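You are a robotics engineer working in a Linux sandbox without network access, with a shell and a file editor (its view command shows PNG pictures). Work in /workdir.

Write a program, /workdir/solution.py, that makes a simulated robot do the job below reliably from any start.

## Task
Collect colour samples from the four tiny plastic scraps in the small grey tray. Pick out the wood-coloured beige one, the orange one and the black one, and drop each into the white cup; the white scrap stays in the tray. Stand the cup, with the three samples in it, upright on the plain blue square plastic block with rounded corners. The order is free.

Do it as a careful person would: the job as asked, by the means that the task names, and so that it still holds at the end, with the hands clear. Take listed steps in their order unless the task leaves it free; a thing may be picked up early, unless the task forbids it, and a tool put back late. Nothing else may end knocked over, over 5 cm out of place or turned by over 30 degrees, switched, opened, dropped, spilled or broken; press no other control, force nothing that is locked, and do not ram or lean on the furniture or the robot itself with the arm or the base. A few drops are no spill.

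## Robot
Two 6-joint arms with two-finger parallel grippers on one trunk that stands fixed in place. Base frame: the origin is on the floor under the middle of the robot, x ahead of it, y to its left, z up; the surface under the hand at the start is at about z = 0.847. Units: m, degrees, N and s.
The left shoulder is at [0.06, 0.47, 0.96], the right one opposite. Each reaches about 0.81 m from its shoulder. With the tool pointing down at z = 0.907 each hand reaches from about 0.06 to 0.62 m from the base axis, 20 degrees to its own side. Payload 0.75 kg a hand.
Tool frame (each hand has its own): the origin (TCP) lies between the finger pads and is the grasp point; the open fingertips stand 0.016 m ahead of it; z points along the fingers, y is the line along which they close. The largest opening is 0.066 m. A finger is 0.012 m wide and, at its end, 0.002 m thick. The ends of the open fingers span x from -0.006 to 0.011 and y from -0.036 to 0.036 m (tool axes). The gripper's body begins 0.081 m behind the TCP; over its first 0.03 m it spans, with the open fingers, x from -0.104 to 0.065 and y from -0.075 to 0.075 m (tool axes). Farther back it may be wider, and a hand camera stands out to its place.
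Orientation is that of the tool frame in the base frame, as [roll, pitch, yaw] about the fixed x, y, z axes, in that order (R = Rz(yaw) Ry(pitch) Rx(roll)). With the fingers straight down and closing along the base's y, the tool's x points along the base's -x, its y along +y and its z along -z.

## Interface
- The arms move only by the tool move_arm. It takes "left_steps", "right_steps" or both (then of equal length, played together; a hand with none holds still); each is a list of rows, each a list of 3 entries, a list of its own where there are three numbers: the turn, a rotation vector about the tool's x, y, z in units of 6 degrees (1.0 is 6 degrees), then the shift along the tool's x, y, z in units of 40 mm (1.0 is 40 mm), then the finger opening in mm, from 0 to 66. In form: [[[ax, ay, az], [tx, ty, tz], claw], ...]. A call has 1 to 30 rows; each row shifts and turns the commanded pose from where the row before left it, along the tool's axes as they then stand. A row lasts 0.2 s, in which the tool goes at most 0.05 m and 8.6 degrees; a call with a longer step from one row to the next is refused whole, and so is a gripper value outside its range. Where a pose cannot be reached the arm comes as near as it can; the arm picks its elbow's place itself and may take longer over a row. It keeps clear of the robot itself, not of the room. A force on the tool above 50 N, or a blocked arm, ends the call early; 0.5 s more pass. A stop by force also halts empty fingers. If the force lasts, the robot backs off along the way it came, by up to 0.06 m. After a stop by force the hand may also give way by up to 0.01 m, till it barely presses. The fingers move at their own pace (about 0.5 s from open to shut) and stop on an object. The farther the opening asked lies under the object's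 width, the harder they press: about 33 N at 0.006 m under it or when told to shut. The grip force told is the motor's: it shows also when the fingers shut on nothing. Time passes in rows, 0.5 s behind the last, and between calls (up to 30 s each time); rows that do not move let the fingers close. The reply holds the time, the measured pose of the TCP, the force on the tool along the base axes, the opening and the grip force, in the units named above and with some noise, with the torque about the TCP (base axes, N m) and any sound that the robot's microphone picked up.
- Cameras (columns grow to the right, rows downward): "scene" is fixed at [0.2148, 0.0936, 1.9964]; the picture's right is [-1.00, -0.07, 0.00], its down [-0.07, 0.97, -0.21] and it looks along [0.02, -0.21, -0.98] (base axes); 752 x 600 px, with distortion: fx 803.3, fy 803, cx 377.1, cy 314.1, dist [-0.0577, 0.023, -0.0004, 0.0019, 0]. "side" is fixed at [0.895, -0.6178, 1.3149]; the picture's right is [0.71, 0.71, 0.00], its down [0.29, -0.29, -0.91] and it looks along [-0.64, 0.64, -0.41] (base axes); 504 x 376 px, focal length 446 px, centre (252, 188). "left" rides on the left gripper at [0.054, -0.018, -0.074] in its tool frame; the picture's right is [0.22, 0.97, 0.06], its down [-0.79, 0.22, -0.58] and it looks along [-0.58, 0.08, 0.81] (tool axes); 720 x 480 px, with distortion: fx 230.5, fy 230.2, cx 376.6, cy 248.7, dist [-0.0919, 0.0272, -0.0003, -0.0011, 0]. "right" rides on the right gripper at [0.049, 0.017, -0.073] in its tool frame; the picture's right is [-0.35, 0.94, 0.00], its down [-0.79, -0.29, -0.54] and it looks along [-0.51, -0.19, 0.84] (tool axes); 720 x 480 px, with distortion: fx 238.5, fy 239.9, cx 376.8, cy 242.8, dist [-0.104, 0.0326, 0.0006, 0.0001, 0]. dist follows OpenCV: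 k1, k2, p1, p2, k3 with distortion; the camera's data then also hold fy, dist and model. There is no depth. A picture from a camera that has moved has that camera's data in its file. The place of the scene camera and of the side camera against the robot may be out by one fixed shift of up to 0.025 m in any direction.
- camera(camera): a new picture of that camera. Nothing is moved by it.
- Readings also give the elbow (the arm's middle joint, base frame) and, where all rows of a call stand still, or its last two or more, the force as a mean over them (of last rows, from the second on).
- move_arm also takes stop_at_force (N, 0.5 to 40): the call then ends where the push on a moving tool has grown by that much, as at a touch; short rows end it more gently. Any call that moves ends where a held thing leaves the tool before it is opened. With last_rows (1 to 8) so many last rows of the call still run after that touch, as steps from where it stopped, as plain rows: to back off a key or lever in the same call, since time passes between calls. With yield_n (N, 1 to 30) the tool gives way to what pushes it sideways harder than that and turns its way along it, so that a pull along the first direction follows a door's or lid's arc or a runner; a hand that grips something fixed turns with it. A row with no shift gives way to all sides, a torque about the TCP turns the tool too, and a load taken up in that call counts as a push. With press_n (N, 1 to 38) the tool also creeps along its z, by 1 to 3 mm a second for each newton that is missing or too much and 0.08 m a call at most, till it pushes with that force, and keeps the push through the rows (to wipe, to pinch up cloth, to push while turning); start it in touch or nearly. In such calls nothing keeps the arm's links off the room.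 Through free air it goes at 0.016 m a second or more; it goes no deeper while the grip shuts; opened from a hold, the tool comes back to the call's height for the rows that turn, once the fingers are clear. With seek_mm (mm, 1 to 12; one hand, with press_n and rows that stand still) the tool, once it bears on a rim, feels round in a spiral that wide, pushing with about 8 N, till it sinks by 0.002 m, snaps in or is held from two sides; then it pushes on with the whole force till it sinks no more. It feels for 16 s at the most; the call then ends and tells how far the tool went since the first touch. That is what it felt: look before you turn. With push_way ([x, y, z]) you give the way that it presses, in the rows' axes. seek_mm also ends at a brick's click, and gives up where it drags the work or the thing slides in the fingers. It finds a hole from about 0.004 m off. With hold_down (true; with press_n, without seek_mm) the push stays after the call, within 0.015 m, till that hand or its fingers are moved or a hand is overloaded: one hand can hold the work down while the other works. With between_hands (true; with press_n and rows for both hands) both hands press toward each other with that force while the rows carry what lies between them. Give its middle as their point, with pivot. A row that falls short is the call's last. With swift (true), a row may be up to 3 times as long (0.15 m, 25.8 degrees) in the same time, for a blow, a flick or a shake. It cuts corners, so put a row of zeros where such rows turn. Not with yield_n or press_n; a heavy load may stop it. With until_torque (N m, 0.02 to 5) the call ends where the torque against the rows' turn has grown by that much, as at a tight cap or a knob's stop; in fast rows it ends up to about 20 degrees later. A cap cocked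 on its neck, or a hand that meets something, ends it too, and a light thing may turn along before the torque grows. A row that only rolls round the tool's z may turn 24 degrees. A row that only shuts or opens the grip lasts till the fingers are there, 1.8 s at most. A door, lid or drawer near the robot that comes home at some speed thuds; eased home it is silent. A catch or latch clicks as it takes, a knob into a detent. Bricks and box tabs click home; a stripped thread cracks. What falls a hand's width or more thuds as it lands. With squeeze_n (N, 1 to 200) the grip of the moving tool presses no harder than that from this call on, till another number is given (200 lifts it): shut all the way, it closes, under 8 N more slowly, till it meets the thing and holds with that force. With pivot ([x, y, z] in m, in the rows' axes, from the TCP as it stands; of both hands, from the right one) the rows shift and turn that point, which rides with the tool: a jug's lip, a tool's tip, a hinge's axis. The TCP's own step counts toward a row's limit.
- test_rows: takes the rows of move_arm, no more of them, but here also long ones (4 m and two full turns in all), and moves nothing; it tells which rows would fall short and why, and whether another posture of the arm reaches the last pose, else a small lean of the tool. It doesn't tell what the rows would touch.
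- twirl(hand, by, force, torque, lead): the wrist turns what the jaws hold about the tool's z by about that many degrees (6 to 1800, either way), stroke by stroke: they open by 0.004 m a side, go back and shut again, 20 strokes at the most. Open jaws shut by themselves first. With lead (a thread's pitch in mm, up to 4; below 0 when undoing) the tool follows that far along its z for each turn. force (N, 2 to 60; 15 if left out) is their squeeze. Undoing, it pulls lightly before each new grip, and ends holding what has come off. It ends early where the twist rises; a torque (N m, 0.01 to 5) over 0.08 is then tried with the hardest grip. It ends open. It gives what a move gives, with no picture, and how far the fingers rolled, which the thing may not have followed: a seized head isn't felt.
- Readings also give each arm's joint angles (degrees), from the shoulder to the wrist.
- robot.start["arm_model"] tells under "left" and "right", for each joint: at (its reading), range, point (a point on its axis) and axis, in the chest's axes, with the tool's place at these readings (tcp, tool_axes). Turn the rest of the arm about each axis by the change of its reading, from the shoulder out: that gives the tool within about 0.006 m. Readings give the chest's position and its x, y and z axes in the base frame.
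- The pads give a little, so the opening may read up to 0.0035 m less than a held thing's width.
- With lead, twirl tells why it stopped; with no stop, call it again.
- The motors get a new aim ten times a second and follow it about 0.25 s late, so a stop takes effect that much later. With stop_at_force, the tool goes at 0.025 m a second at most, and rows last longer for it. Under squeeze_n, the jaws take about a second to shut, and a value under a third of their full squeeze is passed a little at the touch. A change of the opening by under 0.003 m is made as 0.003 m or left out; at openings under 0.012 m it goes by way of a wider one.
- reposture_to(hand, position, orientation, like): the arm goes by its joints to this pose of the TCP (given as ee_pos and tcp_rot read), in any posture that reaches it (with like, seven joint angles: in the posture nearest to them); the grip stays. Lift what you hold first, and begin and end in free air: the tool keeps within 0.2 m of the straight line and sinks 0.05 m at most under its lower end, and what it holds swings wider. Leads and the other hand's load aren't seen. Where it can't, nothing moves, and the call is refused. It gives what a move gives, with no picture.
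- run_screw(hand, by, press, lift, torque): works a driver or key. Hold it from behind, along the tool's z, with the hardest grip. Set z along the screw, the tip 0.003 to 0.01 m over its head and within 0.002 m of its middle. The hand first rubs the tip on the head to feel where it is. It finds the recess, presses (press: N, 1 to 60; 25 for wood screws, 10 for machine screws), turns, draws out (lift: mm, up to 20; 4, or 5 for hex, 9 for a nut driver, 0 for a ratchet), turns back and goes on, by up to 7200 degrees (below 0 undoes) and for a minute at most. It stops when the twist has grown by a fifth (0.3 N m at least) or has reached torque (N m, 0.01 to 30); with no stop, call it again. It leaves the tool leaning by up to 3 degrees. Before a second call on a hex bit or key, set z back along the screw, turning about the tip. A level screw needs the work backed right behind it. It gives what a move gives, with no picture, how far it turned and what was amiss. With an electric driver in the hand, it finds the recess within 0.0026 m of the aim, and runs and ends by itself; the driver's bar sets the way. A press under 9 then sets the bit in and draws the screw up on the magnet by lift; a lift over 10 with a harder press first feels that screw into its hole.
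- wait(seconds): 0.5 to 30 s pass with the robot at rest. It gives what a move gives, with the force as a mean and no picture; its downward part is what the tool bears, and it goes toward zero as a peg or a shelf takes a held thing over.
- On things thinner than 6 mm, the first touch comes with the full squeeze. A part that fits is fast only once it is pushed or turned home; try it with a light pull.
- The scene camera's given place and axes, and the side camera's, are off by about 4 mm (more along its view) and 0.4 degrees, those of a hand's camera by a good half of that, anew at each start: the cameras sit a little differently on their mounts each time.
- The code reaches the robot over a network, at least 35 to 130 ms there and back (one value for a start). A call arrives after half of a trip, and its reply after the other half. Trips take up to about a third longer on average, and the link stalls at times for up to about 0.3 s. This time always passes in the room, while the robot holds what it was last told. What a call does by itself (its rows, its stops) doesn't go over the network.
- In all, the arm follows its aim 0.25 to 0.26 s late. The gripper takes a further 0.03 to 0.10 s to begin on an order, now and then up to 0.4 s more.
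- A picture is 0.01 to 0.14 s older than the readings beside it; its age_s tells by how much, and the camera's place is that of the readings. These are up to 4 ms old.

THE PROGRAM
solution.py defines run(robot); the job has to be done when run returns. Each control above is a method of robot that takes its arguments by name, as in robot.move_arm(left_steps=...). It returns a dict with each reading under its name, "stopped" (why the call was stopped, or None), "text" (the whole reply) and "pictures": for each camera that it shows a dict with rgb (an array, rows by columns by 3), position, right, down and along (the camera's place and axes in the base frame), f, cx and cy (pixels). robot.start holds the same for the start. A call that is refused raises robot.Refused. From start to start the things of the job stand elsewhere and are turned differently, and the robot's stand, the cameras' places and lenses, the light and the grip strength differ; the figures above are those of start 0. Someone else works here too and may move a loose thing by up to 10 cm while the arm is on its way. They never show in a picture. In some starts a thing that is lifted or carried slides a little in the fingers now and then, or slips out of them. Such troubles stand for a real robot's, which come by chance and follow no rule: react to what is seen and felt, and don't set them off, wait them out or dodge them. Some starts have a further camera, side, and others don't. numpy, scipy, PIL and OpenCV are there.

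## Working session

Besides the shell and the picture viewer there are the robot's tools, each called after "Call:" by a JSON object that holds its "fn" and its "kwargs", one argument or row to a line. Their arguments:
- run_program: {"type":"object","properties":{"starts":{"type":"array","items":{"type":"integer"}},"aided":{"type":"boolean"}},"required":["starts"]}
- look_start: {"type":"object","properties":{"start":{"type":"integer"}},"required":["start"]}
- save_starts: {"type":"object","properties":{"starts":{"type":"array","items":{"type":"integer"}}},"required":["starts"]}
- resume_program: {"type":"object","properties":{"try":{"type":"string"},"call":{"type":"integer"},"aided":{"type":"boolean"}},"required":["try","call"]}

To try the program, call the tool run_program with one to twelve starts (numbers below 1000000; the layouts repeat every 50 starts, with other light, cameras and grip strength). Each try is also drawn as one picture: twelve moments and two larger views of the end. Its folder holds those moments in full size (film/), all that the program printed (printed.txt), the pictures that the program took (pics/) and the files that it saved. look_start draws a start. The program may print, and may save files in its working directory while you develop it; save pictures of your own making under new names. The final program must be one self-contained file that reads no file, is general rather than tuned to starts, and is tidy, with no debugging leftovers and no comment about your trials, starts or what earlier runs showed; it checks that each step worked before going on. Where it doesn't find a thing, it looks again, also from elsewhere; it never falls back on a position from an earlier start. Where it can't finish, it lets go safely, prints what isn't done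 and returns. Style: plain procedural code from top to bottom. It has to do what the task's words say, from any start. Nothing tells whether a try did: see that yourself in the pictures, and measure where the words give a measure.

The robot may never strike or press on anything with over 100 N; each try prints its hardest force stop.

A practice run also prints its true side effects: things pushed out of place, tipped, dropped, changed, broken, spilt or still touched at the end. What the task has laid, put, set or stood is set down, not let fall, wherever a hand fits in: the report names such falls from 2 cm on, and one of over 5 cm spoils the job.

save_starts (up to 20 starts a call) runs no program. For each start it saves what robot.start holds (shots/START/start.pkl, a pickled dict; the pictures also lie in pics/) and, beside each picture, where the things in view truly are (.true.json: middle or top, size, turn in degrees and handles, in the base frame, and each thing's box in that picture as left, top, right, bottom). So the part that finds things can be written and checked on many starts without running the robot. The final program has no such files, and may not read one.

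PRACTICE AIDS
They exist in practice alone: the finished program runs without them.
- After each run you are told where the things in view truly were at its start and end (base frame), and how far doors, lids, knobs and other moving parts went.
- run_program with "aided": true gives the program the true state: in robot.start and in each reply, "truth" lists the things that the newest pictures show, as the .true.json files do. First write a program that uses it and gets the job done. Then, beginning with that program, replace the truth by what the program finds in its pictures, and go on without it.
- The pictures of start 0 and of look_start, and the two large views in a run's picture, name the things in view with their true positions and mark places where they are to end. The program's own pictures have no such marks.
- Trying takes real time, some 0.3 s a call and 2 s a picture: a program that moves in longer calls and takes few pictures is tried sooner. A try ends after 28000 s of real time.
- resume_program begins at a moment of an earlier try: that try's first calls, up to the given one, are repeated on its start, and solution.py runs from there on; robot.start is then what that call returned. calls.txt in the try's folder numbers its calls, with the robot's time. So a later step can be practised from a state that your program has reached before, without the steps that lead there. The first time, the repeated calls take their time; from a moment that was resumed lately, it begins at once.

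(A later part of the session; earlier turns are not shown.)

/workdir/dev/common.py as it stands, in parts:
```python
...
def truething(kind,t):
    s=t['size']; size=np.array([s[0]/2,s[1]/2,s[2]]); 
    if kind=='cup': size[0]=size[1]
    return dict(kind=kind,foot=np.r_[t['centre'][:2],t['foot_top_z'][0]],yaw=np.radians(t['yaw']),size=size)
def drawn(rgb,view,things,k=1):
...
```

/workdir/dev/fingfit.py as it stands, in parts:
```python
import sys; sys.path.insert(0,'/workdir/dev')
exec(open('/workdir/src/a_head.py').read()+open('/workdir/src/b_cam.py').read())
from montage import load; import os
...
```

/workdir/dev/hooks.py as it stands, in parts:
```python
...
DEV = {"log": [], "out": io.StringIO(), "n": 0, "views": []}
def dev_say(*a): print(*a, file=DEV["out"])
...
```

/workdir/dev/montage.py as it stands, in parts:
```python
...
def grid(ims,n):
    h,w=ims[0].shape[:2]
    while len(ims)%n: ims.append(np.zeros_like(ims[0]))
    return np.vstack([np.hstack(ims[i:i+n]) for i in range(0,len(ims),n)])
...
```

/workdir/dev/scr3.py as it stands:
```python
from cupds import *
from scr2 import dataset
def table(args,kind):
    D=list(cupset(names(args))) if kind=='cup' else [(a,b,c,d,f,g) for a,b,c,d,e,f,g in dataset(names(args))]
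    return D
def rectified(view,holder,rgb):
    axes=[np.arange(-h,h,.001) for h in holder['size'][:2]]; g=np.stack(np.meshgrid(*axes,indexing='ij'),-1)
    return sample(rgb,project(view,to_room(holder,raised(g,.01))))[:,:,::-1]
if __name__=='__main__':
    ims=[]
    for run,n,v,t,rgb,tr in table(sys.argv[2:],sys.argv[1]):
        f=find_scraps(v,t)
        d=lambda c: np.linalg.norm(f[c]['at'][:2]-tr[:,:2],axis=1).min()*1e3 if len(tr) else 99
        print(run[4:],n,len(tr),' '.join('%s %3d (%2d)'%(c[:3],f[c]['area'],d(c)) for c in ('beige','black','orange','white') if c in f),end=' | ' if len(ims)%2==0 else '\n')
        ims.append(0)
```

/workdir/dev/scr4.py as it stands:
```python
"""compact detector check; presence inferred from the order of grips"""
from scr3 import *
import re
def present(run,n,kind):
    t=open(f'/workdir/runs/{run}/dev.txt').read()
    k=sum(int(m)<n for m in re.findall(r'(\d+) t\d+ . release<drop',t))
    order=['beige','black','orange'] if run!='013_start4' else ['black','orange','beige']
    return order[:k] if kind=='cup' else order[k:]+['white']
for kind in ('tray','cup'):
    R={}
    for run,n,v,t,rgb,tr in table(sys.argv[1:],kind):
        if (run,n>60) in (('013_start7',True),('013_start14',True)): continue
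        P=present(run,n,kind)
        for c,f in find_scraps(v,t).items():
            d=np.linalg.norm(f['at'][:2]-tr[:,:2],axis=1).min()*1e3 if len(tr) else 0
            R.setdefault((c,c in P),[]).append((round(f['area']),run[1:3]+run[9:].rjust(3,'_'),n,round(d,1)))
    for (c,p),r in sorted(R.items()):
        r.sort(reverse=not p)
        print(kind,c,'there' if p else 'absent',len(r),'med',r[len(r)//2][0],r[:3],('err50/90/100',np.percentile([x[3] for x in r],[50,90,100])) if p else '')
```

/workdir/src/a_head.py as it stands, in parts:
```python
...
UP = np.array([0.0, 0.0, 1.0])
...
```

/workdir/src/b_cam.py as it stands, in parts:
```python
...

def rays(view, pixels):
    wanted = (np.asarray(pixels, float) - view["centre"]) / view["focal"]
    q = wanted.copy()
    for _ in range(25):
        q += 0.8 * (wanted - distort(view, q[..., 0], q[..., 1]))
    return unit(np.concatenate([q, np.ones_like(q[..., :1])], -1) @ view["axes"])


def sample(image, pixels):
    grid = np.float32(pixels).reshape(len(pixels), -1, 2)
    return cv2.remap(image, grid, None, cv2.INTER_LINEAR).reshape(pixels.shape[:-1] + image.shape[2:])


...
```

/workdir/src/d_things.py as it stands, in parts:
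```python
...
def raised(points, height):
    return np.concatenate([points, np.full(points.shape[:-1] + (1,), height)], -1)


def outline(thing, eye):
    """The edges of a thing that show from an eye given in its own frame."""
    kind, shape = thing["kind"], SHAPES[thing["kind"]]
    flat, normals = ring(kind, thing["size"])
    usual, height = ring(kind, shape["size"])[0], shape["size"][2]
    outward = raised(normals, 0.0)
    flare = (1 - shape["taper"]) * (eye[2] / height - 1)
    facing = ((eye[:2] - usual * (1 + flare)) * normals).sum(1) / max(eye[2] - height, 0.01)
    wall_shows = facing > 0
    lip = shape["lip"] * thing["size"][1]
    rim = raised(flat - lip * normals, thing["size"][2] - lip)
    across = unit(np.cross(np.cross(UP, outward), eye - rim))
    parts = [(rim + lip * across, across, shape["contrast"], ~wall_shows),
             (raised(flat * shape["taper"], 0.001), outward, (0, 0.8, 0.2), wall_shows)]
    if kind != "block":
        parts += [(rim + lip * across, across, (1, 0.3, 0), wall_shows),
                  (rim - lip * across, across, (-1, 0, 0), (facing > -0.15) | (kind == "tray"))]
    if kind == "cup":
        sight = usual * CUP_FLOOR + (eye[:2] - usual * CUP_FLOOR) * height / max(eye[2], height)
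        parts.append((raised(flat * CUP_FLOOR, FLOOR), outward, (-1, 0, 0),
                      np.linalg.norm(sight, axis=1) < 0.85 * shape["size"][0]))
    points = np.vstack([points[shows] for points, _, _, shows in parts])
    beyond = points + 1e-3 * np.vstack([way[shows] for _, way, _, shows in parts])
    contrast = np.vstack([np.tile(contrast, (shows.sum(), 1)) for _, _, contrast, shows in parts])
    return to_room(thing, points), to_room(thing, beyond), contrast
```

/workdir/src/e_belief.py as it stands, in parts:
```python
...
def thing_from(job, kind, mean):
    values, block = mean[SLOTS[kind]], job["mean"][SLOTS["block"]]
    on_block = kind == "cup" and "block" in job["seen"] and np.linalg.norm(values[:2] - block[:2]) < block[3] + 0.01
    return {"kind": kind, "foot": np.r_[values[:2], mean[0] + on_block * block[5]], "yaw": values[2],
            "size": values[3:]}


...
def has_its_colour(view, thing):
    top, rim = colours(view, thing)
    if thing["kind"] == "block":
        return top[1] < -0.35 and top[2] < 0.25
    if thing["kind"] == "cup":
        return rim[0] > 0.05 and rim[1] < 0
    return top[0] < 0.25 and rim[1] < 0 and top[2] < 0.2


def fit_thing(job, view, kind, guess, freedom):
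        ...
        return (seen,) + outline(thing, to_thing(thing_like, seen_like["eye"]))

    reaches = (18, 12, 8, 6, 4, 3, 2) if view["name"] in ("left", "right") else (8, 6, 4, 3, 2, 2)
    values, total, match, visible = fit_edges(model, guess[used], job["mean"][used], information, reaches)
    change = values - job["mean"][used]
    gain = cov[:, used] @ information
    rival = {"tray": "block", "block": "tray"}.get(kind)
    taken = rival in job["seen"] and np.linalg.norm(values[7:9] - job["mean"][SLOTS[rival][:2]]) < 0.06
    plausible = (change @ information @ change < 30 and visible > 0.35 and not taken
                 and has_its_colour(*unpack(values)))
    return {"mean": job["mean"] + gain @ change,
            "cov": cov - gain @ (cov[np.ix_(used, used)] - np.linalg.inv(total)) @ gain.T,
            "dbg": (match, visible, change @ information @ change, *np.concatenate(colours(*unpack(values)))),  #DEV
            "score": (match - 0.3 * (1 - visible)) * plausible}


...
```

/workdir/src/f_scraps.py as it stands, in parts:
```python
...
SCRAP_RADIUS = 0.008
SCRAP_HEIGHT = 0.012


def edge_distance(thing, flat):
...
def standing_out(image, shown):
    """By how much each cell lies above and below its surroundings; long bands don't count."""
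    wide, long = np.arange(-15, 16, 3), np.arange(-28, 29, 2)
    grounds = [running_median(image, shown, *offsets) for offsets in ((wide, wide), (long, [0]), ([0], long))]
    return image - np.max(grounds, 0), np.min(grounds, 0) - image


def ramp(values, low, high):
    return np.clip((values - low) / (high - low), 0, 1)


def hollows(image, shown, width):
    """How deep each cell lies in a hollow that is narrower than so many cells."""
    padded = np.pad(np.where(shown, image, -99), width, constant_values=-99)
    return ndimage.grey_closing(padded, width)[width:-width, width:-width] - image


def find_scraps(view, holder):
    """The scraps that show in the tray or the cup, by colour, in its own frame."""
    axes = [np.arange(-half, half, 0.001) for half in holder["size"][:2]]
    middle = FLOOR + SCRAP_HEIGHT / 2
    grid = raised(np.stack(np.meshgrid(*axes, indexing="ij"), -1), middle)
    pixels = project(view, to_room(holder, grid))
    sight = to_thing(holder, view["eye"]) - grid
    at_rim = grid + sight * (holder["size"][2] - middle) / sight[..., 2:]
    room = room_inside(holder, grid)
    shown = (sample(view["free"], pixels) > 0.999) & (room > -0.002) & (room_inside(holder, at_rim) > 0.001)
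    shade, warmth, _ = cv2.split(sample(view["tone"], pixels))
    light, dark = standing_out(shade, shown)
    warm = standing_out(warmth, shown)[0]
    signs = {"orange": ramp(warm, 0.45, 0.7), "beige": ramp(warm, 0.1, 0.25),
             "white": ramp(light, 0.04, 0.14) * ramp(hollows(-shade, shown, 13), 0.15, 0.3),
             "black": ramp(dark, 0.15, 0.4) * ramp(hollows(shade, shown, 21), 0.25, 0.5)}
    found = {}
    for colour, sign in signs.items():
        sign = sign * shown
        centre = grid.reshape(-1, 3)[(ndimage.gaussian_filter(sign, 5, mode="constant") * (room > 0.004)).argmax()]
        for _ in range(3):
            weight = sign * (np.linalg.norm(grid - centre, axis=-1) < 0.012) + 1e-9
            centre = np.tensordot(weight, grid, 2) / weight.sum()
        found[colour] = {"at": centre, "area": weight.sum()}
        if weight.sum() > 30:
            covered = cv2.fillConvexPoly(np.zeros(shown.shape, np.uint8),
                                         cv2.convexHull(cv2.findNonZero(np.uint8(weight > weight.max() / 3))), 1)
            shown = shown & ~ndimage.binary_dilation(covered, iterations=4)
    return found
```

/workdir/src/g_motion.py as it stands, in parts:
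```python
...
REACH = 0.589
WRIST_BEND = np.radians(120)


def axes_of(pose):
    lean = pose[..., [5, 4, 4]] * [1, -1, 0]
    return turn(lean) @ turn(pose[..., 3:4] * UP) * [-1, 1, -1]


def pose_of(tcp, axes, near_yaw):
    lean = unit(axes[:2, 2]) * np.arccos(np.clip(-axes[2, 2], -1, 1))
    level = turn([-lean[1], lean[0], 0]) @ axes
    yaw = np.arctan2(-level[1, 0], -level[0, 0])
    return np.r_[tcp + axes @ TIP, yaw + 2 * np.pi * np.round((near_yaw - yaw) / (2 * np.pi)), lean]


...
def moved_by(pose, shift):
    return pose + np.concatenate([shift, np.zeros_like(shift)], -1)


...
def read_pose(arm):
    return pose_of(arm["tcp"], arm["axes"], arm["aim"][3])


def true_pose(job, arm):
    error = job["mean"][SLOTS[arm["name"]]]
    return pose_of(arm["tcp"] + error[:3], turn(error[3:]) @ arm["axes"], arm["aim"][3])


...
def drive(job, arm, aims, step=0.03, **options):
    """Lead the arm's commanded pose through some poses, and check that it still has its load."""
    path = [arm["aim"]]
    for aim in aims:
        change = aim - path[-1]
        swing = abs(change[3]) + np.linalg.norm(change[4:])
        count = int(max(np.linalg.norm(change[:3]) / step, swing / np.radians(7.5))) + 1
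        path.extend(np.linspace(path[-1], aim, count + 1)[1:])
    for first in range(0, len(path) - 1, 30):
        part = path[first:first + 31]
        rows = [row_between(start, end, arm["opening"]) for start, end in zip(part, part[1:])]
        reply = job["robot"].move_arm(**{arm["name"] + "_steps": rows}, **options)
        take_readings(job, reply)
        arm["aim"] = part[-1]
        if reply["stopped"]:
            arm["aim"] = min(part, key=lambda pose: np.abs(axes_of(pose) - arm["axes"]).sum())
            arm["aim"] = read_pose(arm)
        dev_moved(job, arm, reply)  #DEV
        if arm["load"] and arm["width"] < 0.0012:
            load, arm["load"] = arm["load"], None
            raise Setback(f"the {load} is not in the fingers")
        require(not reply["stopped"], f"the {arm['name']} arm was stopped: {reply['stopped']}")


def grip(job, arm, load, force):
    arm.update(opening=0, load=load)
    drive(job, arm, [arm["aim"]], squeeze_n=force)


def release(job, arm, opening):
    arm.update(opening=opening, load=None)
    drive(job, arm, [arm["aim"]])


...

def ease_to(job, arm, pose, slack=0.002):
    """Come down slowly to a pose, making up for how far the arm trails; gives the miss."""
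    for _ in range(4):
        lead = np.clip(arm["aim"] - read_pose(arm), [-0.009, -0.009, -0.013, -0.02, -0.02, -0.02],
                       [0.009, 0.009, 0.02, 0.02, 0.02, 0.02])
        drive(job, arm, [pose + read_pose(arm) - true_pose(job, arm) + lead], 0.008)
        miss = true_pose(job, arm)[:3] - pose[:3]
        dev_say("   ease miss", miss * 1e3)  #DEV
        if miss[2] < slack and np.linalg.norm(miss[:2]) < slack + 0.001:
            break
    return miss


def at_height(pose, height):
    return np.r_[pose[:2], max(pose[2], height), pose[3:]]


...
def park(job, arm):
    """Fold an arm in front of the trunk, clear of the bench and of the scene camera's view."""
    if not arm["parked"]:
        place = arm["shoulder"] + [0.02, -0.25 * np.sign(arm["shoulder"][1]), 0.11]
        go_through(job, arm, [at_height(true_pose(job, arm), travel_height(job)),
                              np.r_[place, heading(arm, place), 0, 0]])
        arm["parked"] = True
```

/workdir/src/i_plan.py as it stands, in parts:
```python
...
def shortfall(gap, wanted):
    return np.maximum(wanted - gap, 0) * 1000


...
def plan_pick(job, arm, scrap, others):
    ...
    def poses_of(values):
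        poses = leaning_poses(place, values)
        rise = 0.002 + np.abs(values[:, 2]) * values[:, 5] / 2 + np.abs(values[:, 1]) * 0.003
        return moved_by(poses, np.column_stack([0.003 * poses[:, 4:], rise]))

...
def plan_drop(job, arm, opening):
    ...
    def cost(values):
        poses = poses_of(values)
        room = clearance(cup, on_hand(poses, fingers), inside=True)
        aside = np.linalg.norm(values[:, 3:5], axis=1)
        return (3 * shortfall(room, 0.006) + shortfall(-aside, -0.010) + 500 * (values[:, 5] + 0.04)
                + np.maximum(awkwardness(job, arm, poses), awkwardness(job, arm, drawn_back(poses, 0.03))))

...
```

View /workdir/view/m.png

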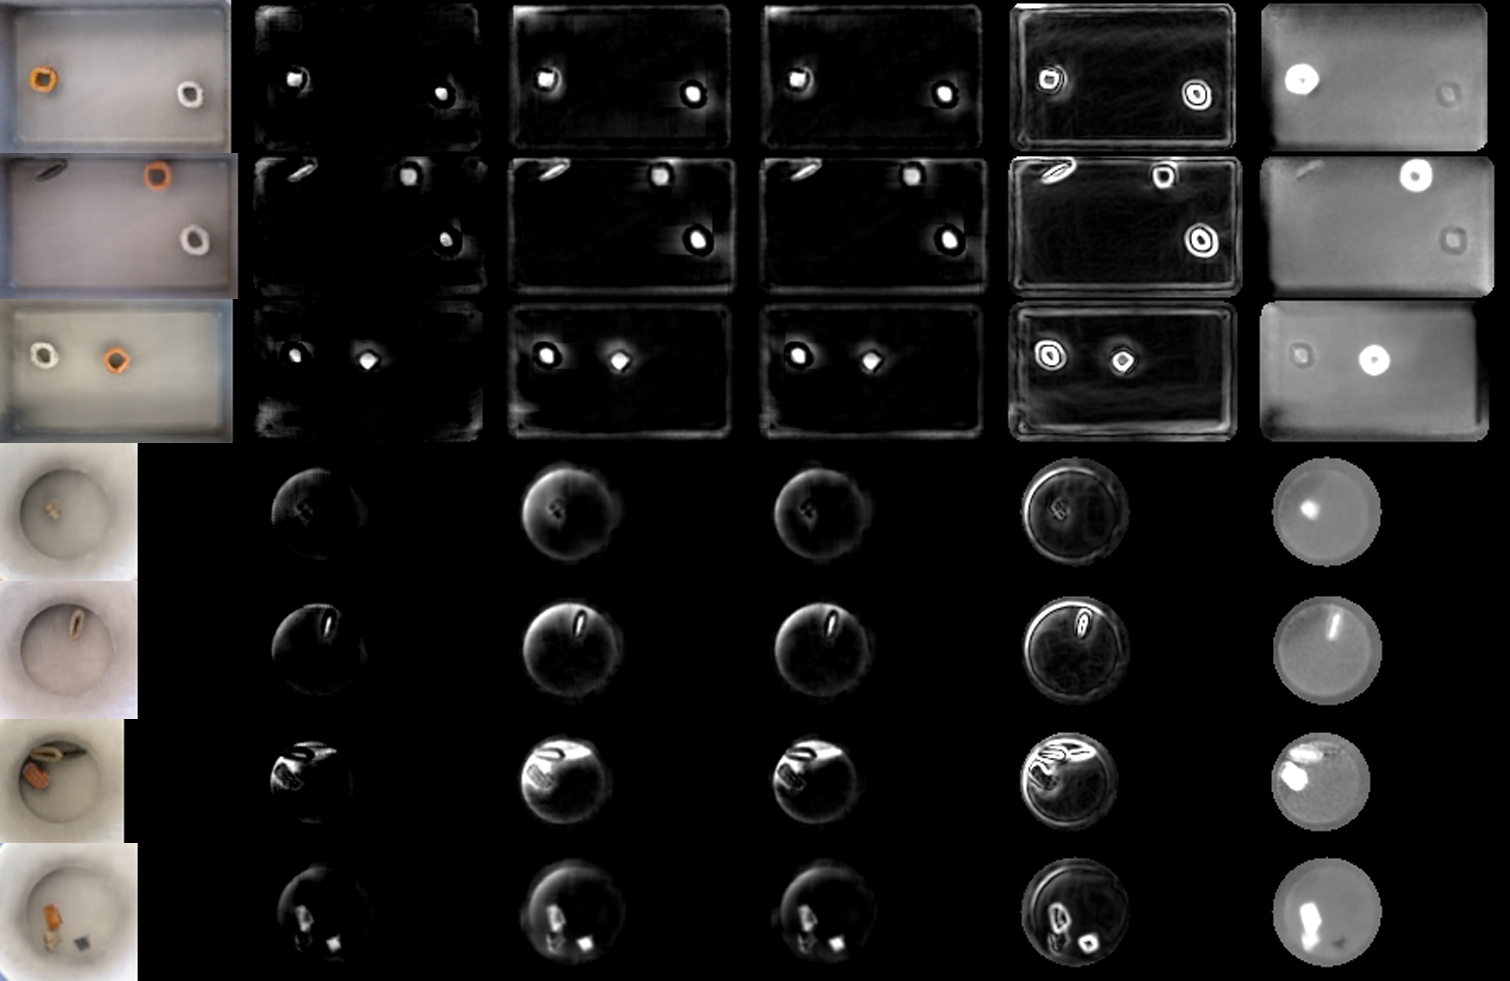

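```bash
cd /workdir && python3 - <<'EOF'
s=open('src/f_scraps.py').read()
s=s.replace('''"black": ramp(dark, 0.15, 0.4) * ramp(hollows(shade, shown, 21), 0.25, 0.5)}''','''"black": ramp(dark, 0.2, 0.45) * ramp(ndimage.maximum_filter(sharp, 11), 0.09, 0.15)}''')
s=s.replace('''    signs = {''','''    sharp = ndimage.gaussian_gradient_magnitude(shade, 0.8) * (room > 0.006) * ndimage.minimum_filter(shown, 7)
    signs = {''')
s=s.replace('ramp(hollows(-shade, shown, 13), 0.15, 0.3)','ramp(ndimage.white_tophat(shade, 13), 0.15, 0.3)')
a=s.index('def hollows'); b=s.index('def find_scraps'); s=s[:a]+s[b:]
s=s.replace('iterations=4','iterations=3')
open('src/f_scraps.py','w').write(s)
EOF
cd dev; sed -i 's/round(d,1)/round(float(d),1)/' scr4.py; python3 scr4.py '01[23]*'
```

```text
tray beige absent 24 med 0 [(6, '13__9', 45, 1.4), (6, '13_10', 28, 0.7), (5, '13__9', 26, 2.7)] 
tray beige there 23 med 135 [(61, '13_13', 7, 3.2), (93, '13_15', 7, 0.9), (94, '13_27', 7, 0.6)] ('err50/90/100', array([1.6, 2.7, 3.2]))
tray black absent 13 med 24 [(99, '13_20', 50, 40.8), (73, '13_22', 55, 83.4), (45, '13_10', 49, 91.8)] 
tray black there 34 med 117 [(58, '13_22', 29, 1.1), (85, '13_20', 30, 1.1), (88, '13_15', 26, 1.4)] ('err50/90/100', array([1.1, 1.8, 2.8]))
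tray orange there 47 med 159 [(117, '13_15', 26, 0.1), (118, '13_15', 45, 0.1), (120, '13_15', 7, 0.2)] ('err50/90/100', array([0.7, 1.2, 2. ]))
tray white there 47 med 116 [(62, '13_18', 66, 3.1), (93, '13__4', 112, 2.0), (94, '13_17', 26, 1.0)] ('err50/90/100', array([1. , 2.1, 3.1]))
cup beige absent 3 med 0 [(2, '13__4', 164, 10.3), (0, '13__4', 184, 4.3), (0, '13__4', 143, 17.0)] 
cup beige there 41 med 89 [(3, '12__2', 85, 2.7), (17, '13_10', 86, 1.5), (28, '12__2', 68, 5.3)] ('err50/90/100', array([1.5, 2.7, 5.3]))
cup black absent 12 med 12 [(55, '13_27', 24, 26.0), (47, '13__9', 24, 30.5), (47, '13_18', 25, 6.7)] 
cup black there 32 med 90 [(43, '13__9', 90, 2.1), (44, '12__2', 85, 0.9), (50, '13_18', 115, 2.5)] ('err50/90/100', array([1.8, 3.5, 8.4]))
cup orange absent 24 med 0 [(7, '13__9', 24, 3.0), (4, '13_14', 24, 5.8), (3, '13_13', 45, 3.2)] 
cup orange there 20 med 91 [(33, '13_15', 89, 2.7), (55, '13__4', 184, 2.6), (56, '13_22', 74, 1.7)] ('err50/90/100', array([1.6, 2.8, 4.9]))
cup white absent 44 med 0 [(24, '13_10', 86, 6.7), (18, '13_10', 68, 13.5), (17, '13_27', 64, 13.8)] 
```

```bash
cd /workdir && python3 - <<'EOF'
s=open('src/f_scraps.py').read()
s=s.replace('''ramp(dark, 0.2, 0.45) * ramp(ndimage.maximum_filter(sharp, 11), 0.09, 0.15)}''','''ramp(dark, 0.15, 0.4) * ramp(hollows(shade, shown), 0.2, 0.45)}''')
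s=s.replace('''    sharp = ndimage.gaussian_gradient_magnitude(shade, 0.8) * (room > 0.006) * ndimage.minimum_filter(shown, 7)
''','')
s=s.replace('def find_scraps','''def hollows(image, shown):
    """How deep each cell lies in a hollow of about a scrap's size that is closed all round."""
    padded = np.pad(np.where(shown, image, -99), 12, constant_values=-99)
    lines = (np.ones((1, 23)), np.ones((23, 1)), np.eye(17), np.eye(17)[::-1])
    return np.min([ndimage.grey_closing(padded, footprint=line) for line in lines], 0)[12:-12, 12:-12] - image


def find_scraps''')
open('src/f_scraps.py','w').write(s)
EOF
cd dev; python3 scr4.py '01[23]*'
```

```text
tray beige absent 24 med 0 [(6, '13__9', 45, 1.4), (6, '13_10', 28, 0.7), (5, '13__9', 26, 2.7)] 
tray beige there 23 med 135 [(61, '13_13', 7, 3.2), (93, '13_15', 7, 0.9), (94, '13_27', 7, 0.6)] ('err50/90/100', array([1.6, 2.7, 3.2]))
tray black absent 13 med 0 [(14, '13__4', 145, 9.8), (10, '13_22', 55, 12.8), (6, '13_18', 66, 12.0)] 
tray black there 34 med 112 [(51, '13_22', 29, 1.2), (81, '13_20', 30, 1.2), (83, '13_20', 7, 0.9)] ('err50/90/100', array([1.2, 1.8, 3.2]))
tray orange there 47 med 159 [(117, '13_15', 26, 0.1), (118, '13_15', 45, 0.1), (120, '13_15', 7, 0.2)] ('err50/90/100', array([0.7, 1.2, 2. ]))
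tray white there 47 med 116 [(62, '13_18', 66, 3.1), (93, '13__4', 112, 2.0), (94, '13_17', 26, 1.0)] ('err50/90/100', array([1. , 2.1, 3.1]))
cup beige absent 3 med 0 [(2, '13__4', 164, 10.3), (0, '13__4', 184, 4.3), (0, '13__4', 143, 17.0)] 
cup beige there 41 med 89 [(3, '12__2', 85, 2.7), (17, '13_10', 86, 1.5), (28, '12__2', 68, 5.3)] ('err50/90/100', array([1.5, 2.7, 5.3]))
cup black absent 12 med 21 [(38, '13_27', 24, 24.2), (36, '13__9', 24, 30.9), (35, '13_13', 25, 15.0)] 
cup black there 32 med 87 [(44, '12__2', 85, 0.9), (48, '13__9', 90, 2.2), (54, '12__2', 68, 2.5)] ('err50/90/100', array([1.8, 2.8, 4.4]))
cup orange absent 24 med 0 [(7, '13__9', 24, 3.0), (4, '13_14', 24, 5.8), (3, '13_13', 45, 3.2)] 
cup orange there 20 med 91 [(33, '13_15', 89, 2.7), (55, '13__4', 184, 2.6), (56, '13_22', 74, 1.7)] ('err50/90/100', array([1.6, 2.8, 4.9]))
cup white absent 44 med 0 [(24, '13_10', 86, 6.7), (18, '13_10', 68, 13.5), (17, '13_27', 64, 13.8)] 
```

```bash
cd /workdir && cp -r src /tmp/src_v1 && python3 - <<'EOF'
def sub(f,*pairs):
    s=open('src/'+f).read()
    for a,b in zip(pairs[::2],pairs[1::2]):
        assert s.count(a)==1,(f,a,s.count(a)); s=s.replace(a,b)
    open('src/'+f,'w').write(s)
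def cut(f,a,b,new=''):
    s=open('src/'+f).read(); i=s.index(a); j=s.index(b,i) if b else len(s); open('src/'+f,'w').write(s[:i]+new+s[j:])
import inspect
open('dev/ed.py','w').write('''def sub(f,*pairs):
    s=open('/workdir/src/'+f).read()
    for a,b in zip(pairs[::2],pairs[1::2]):
        assert s.count(a)==1,(f,a,s.count(a)); s=s.replace(a,b)
    open('/workdir/src/'+f,'w').write(s)
def cut(f,a,b,new=''):
    s=open('/workdir/src/'+f).read(); i=s.index(a); j=s.index(b,i) if b else len(s); open('/workdir/src/'+f,'w').write(s[:i]+new+s[j:])
''')
cut('b_cam.py','def rays','def sample')
sub('f_scraps.py','shade, warmth, _ =','shade, warmth, greenness =','''    warm = standing_out(warmth, shown)[0]
    signs = {"orange": ramp(warm, 0.45, 0.7), "beige": ramp(warm, 0.1, 0.25),
''','''    signs = {"orange": ramp(standing_out(warmth / 2 - greenness, shown)[0], 0.25, 0.4),
             "beige": ramp(standing_out(warmth, shown)[0], 0.1, 0.25),
''')
# cup on the block
sub('d_things.py','''    parts = [(rim + lip * across, across, shape["contrast"], ~wall_shows),
             (raised(flat * shape["taper"], 0.001), outward, (0, 0.8, 0.2), wall_shows)]
''','''    at_rim, at_foot = ((1, 0.2, 0), (0.5, -0.5, 0)) if thing["on block"] else (shape["contrast"], (0, 0.8, 0.2))
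    parts = [(rim + lip * across, across, at_rim, ~wall_shows),
             (raised(flat * shape["taper"], 0.001), outward, at_foot, wall_shows)]
''')
sub('e_belief.py','''"size": values[3:]}''','''"size": values[3:], "on block": on_block}''',
 'return rim[0] > 0.05 and rim[1] < 0\n','return rim[0] > 0.05 and (rim[1] < 0 or thing["on block"])\n',
 '''visible > 0.35 and not taken
                 and has''','''visible > (0.35 if freedom > 0.01 else 0.15)
                 and not taken and has''')
cut('g_motion.py','def ease_to','def at_height','''def ease_to(job, arm, pose, slack, way=UP):
    """Come down to a pose by halves, making up for how far the soft arm trails; gives the miss."""
    for _ in range(8):
        height = true_pose(job, arm)[2] - pose[2]
        goal = moved_by(pose, way * height / 2) if height > 2 * slack + 0.004 else pose
        lead = arm["aim"] - read_pose(arm)
        drive(job, arm, [goal + read_pose(arm) - true_pose(job, arm) + np.clip(lead, *LEAD_RANGE)], 0.008)
        miss = true_pose(job, arm)[:3] - pose[:3]
        dev_say("   ease miss", miss * 1e3)  #DEV
        blocked = lead[2] < LEAD_RANGE[0][2]
        if blocked or (miss[2] < slack and np.linalg.norm(miss[:2]) < slack + 0.0015):
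            break
    return miss


''')
sub('g_motion.py','WRIST_BEND = np.radians(120)\n','''WRIST_BEND = np.radians(120)
LEAD_RANGE = ([-0.009, -0.009, -0.013, -0.02, -0.02, -0.02], [0.009, 0.009, 0.025, 0.02, 0.02, 0.02])
''','''        arm["aim"] = part[-1]
        if reply["stopped"]:
            arm["aim"] = min(part, key=lambda pose: np.abs(axes_of(pose) - arm["axes"]).sum())
            arm["aim"] = read_pose(arm)
''','''        arm["aim"] = part[-1]
        if reply["stopped"]:
            reached = min(part, key=lambda pose: np.abs(axes_of(pose) - arm["axes"]).sum())
            arm["aim"] = pose_of(arm["tcp"], arm["axes"], reached[3])
''','''def grip(job, arm, load, force):
    arm.update(opening=0, load=load)
    drive(job, arm, [arm["aim"]], squeeze_n=force)
''','''def grip(job, arm, load, force, sink=0.0):
    """Shut the fingers, sinking as asked and by as much as a sagging arm creeps up meanwhile."""
    sink += 0.15 * max(arm["aim"][2] - read_pose(arm)[2], 0)
    arm.update(opening=0, load=load)
    lower = moved_by(arm["aim"], -UP * sink)
    drive(job, arm, [lower, lower], squeeze_n=force)
''','''    arm.update(opening=opening, load=None)
    drive(job, arm, [arm["aim"]])
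''','''    """Open the fingers; ease them off again if they bear against something."""
    arm.update(opening=opening, load=None)
    drive(job, arm, [arm["aim"]])
    if arm["width"] < opening - 0.0025:
        arm["opening"] = max(arm["width"] - 0.008, 0)
        drive(job, arm, [arm["aim"]])
''','''        arm["parked"] = True
''','''        arm["parked"] = True
        if np.linalg.norm((read_pose(arm) - arm["aim"])[:3]) > 0.012:
            arm["aim"] = read_pose(arm)
''')
sub('i_plan.py','rise = 0.002 + np.abs','rise = 0.0005 + np.abs','3 * shortfall(room, 0.006)','3 * shortfall(room, 0.009)')
EOF
sed -i "s/yaw=np.radians(t\['yaw'\]),size=size)/yaw=np.radians(t['yaw']),size=size,**{'on block':False})/" dev/common.py; cd dev; python3 scr4.py '01[23]*' | grep -v "white\|black"
```

```text
tray beige absent 24 med 0 [(23, '13_15', 26, 7.4), (14, '13_15', 45, 7.8), (6, '13__9', 45, 1.4)] 
tray beige there 23 med 135 [(61, '13_13', 7, 3.2), (93, '13_15', 7, 0.9), (94, '13_27', 7, 0.6)] ('err50/90/100', array([1.6, 2.7, 3.2]))
tray orange there 47 med 146 [(47, '13_15', 26, 1.8), (57, '13_15', 7, 1.1), (60, '13_15', 45, 1.6)] ('err50/90/100', array([0.9, 1.6, 2.6]))
cup beige absent 3 med 0 [(0, '13__4', 184, 4.3), (0, '13__4', 164, 6.0), (0, '13__4', 143, 17.0)] 
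cup beige there 41 med 89 [(3, '12__2', 85, 2.7), (16, '13_10', 86, 2.3), (28, '12__2', 68, 5.3)] ('err50/90/100', array([1.5, 2.7, 5.3]))
cup orange absent 24 med 0 [(2, '13__9', 24, 3.0), (1, '13__9', 43, 3.2), (1, '13_27', 24, 2.2)] 
cup orange there 20 med 107 [(76, '13_15', 89, 2.1), (83, '13_15', 62, 0.6), (83, '13__4', 184, 2.3)] ('err50/90/100', array([1.6, 2.4, 4. ]))
```

```bash
cd /workdir/dev && python3 - <<'EOF'
from ed import *
sub('f_scraps.py','''    signs = {"orange": ramp(standing_out(warmth / 2 - greenness, shown)[0], 0.25, 0.4),
             "beige": ramp(standing_out(warmth, shown)[0], 0.1, 0.25),
''','''    warm = standing_out(warmth - greenness / 2, shown)[0]
    signs = {"orange": ramp(warm / max(warm.max(), 0.85), 0.5, 0.75), "beige": ramp(warm, 0.1, 0.25),
''')
EOF
python3 scr4.py '01[23]*' | grep -v "white"
```

```text
tray beige absent 24 med 2 [(26, '13_10', 28, 7.5), (21, '13_13', 28, 8.1), (20, '13__9', 26, 6.8)] 
tray beige there 23 med 128 [(59, '13_13', 7, 3.3), (85, '13_15', 7, 1.0), (86, '13_27', 7, 0.6)] ('err50/90/100', array([1.6, 2.8, 3.3]))
tray black absent 13 med 1 [(14, '13__4', 145, 9.8), (10, '13_22', 55, 12.7), (6, '13_18', 66, 12.0)] 
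tray black there 34 med 112 [(51, '13_22', 29, 1.2), (81, '13_20', 30, 1.2), (83, '13_20', 7, 0.9)] ('err50/90/100', array([1.2, 1.8, 3.2]))
tray orange there 47 med 92 [(37, '13_27', 45, 1.1), (48, '13__9', 7, 0.8), (55, '13__9', 45, 0.8)] ('err50/90/100', array([0.8, 1.5, 2.2]))
cup beige absent 3 med 0 [(0, '13__4', 184, 4.3), (0, '13__4', 164, 2.9), (0, '13__4', 143, 17.0)] 
cup beige there 41 med 83 [(3, '12__2', 85, 3.5), (14, '13_10', 86, 0.8), (23, '12__2', 68, 5.5)] ('err50/90/100', array([1.5, 2.7, 5.5]))
cup black absent 12 med 21 [(38, '13_27', 24, 24.2), (36, '13__9', 24, 30.9), (35, '13_13', 25, 15.0)] 
cup black there 32 med 88 [(44, '12__2', 85, 0.9), (48, '13__9', 90, 2.2), (54, '12__2', 68, 2.5)] ('err50/90/100', array([1.8, 2.8, 4.4]))
cup orange absent 24 med 0 [(9, '13__9', 24, 3.0), (4, '13_14', 24, 5.8), (4, '13_13', 45, 3.2)] 
cup orange there 20 med 69 [(31, '13_22', 74, 1.5), (36, '13_15', 62, 2.0), (49, '12__2', 68, 2.0)] ('err50/90/100', array([1.9, 2.4, 4.8]))
```

```bash
cd /workdir/dev && python3 - <<'EOF'
from ed import *
cut('f_scraps.py','    shade, warmth, greenness =','        centre = grid','''    tone, found = sample(view["tone"], pixels), {}
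    for colour in ("orange", "beige", "white", "black"):
        sign = likeness(colour, tone, shown) * shown
''')
sub('f_scraps.py','def find_scraps','''def likeness(colour, tone, shown):
    """How much each cell looks like a part of the scrap of a colour, from 0 to 1."""
    if colour in ("orange", "beige"):
        return ramp(standing_out(tone[..., 1], shown)[0], *((0.45, 0.7) if colour == "orange" else (0.1, 0.25)))
    light, dark = standing_out(tone[..., 0], shown)
    if colour == "white":
        return ramp(light, 0.04, 0.14) * ramp(ndimage.white_tophat(tone[..., 0], 13), 0.15, 0.3)
    return ramp(dark, 0.15, 0.4) * ramp(hollows(tone[..., 0], shown), 0.2, 0.45)


def find_scraps''')
EOF
python3 scr4.py '01[23]*'
```

```text
tray beige absent 24 med 0 [(6, '13__9', 45, 1.4), (6, '13_10', 28, 0.7), (5, '13__9', 26, 2.7)] 
tray beige there 23 med 135 [(61, '13_13', 7, 3.2), (93, '13_15', 7, 0.9), (94, '13_27', 7, 0.6)] ('err50/90/100', array([1.6, 2.7, 3.2]))
tray black absent 13 med 0 [(15, '13__4', 145, 9.7), (2, '13_27', 45, 19.4), (2, '13_22', 55, 12.2)] 
tray black there 34 med 112 [(51, '13_22', 29, 1.2), (81, '13_20', 30, 1.2), (83, '13_20', 7, 0.9)] ('err50/90/100', array([1.2, 1.8, 3.2]))
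tray orange there 47 med 159 [(117, '13_15', 26, 0.1), (118, '13_15', 45, 0.1), (120, '13_15', 7, 0.2)] ('err50/90/100', array([0.7, 1.2, 2. ]))
tray white there 47 med 116 [(62, '13_18', 66, 3.1), (93, '13__4', 112, 2.0), (94, '13_17', 26, 1.0)] ('err50/90/100', array([1. , 2.1, 3.1]))
cup beige absent 3 med 0 [(2, '13__4', 164, 10.3), (0, '13__4', 184, 4.3), (0, '13__4', 143, 17.0)] 
cup beige there 41 med 92 [(33, '13_27', 84, 1.1), (40, '13_10', 86, 0.7), (48, '13_27', 64, 1.4)] ('err50/90/100', array([1.4, 2.6, 3.3]))
cup black absent 12 med 15 [(36, '13__9', 24, 30.9), (36, '13_27', 24, 24.5), (31, '12__2', 25, 17.5)] 
cup black there 32 med 80 [(3, '13__9', 90, 2.2), (6, '13_18', 115, 4.5), (14, '13_20', 48, 8.3)] ('err50/90/100', array([ 1.9,  4. , 20.8]))
cup orange absent 24 med 0 [(7, '13__9', 24, 3.0), (4, '13_14', 24, 5.8), (3, '13_13', 45, 3.2)] 
cup orange there 20 med 91 [(33, '13_15', 89, 2.7), (55, '13__4', 184, 2.6), (56, '13_22', 74, 1.7)] ('err50/90/100', array([1.6, 2.8, 4.9]))
cup white absent 44 med 0 [(10, '13_27', 64, 13.8), (6, '13_10', 68, 15.3), (3, '13_22', 105, 15.5)] 
```

```bash
cd /workdir/dev && python3 - <<'EOF'
from ed import *
cut('f_scraps.py','    tone, found = sample',None,'''    tone, found, unclaimed = sample(view["tone"], pixels), {}, shown.copy()
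    for colour in ("orange", "beige", "white", "black"):
        sign = likeness(colour, tone, shown) * unclaimed
        centre = grid.reshape(-1, 3)[(ndimage.gaussian_filter(sign, 5, mode="constant") * (room > 0.004)).argmax()]
        for _ in range(3):
            weight = sign * (np.linalg.norm(grid - centre, axis=-1) < 0.012) + 1e-9
            centre = np.tensordot(weight, grid, 2) / weight.sum()
        found[colour] = {"at": centre, "area": weight.sum()}
        if weight.sum() > SMALLEST_SCRAP:
            hull = cv2.convexHull(cv2.findNonZero(np.uint8(weight > weight.max() / 3)))
            covered = cv2.fillConvexPoly(np.zeros(shown.shape, np.uint8), hull, 1)
            covered = ndimage.distance_transform_edt(1 - covered) < 3.2
            tone[covered, 1] = np.median(tone[shown, 1])
            unclaimed &= ~covered
    return found
''')
sub('f_scraps.py','SCRAP_HEIGHT = 0.012\n','SCRAP_HEIGHT = 0.012\nSMALLEST_SCRAP = 28     # square millimetres\n')
EOF
python3 scr4.py '01[23]*'
```

```text
tray beige absent 24 med 0 [(6, '13__9', 45, 1.4), (6, '13_10', 28, 0.7), (5, '13__9', 26, 2.7)] 
tray beige there 23 med 135 [(61, '13_13', 7, 3.2), (93, '13_15', 7, 0.9), (94, '13_27', 7, 0.6)] ('err50/90/100', array([1.6, 2.7, 3.2]))
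tray black absent 13 med 0 [(12, '13__4', 145, 10.0), (6, '13_22', 55, 13.2), (3, '13_18', 66, 12.5)] 
tray black there 34 med 112 [(51, '13_22', 29, 1.2), (81, '13_20', 30, 1.2), (83, '13_20', 7, 0.9)] ('err50/90/100', array([1.2, 1.8, 3.2]))
tray orange there 47 med 159 [(117, '13_15', 26, 0.1), (118, '13_15', 45, 0.1), (120, '13_15', 7, 0.2)] ('err50/90/100', array([0.7, 1.2, 2. ]))
tray white there 47 med 116 [(62, '13_18', 66, 3.1), (93, '13__4', 112, 2.0), (94, '13_17', 26, 1.0)] ('err50/90/100', array([1. , 2.1, 3.1]))
cup beige absent 3 med 0 [(0, '13__4', 184, 4.3), (0, '13__4', 164, 6.0), (0, '13__4', 143, 17.0)] 
cup beige there 41 med 92 [(48, '13_27', 64, 1.4), (58, '13_27', 24, 1.4), (63, '13_17', 63, 1.5)] ('err50/90/100', array([1.4, 2.6, 3.3]))
cup black absent 12 med 21 [(38, '13_27', 24, 24.2), (36, '13__9', 24, 30.9), (35, '13_13', 25, 15.0)] 
cup black there 32 med 86 [(43, '13__9', 90, 1.9), (44, '12__2', 85, 0.9), (52, '13_18', 115, 2.8)] ('err50/90/100', array([1.7, 2.8, 4.7]))
cup orange absent 24 med 0 [(7, '13__9', 24, 3.0), (4, '13_14', 24, 5.8), (3, '13_13', 45, 3.2)] 
cup orange there 20 med 91 [(33, '13_15', 89, 2.7), (55, '13__4', 184, 2.6), (56, '13_22', 74, 1.7)] ('err50/90/100', array([1.6, 2.8, 4.9]))
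cup white absent 44 med 0 [(17, '13_27', 64, 13.8), (17, '13_10', 86, 9.7), (17, '13_10', 68, 13.5)] 
```

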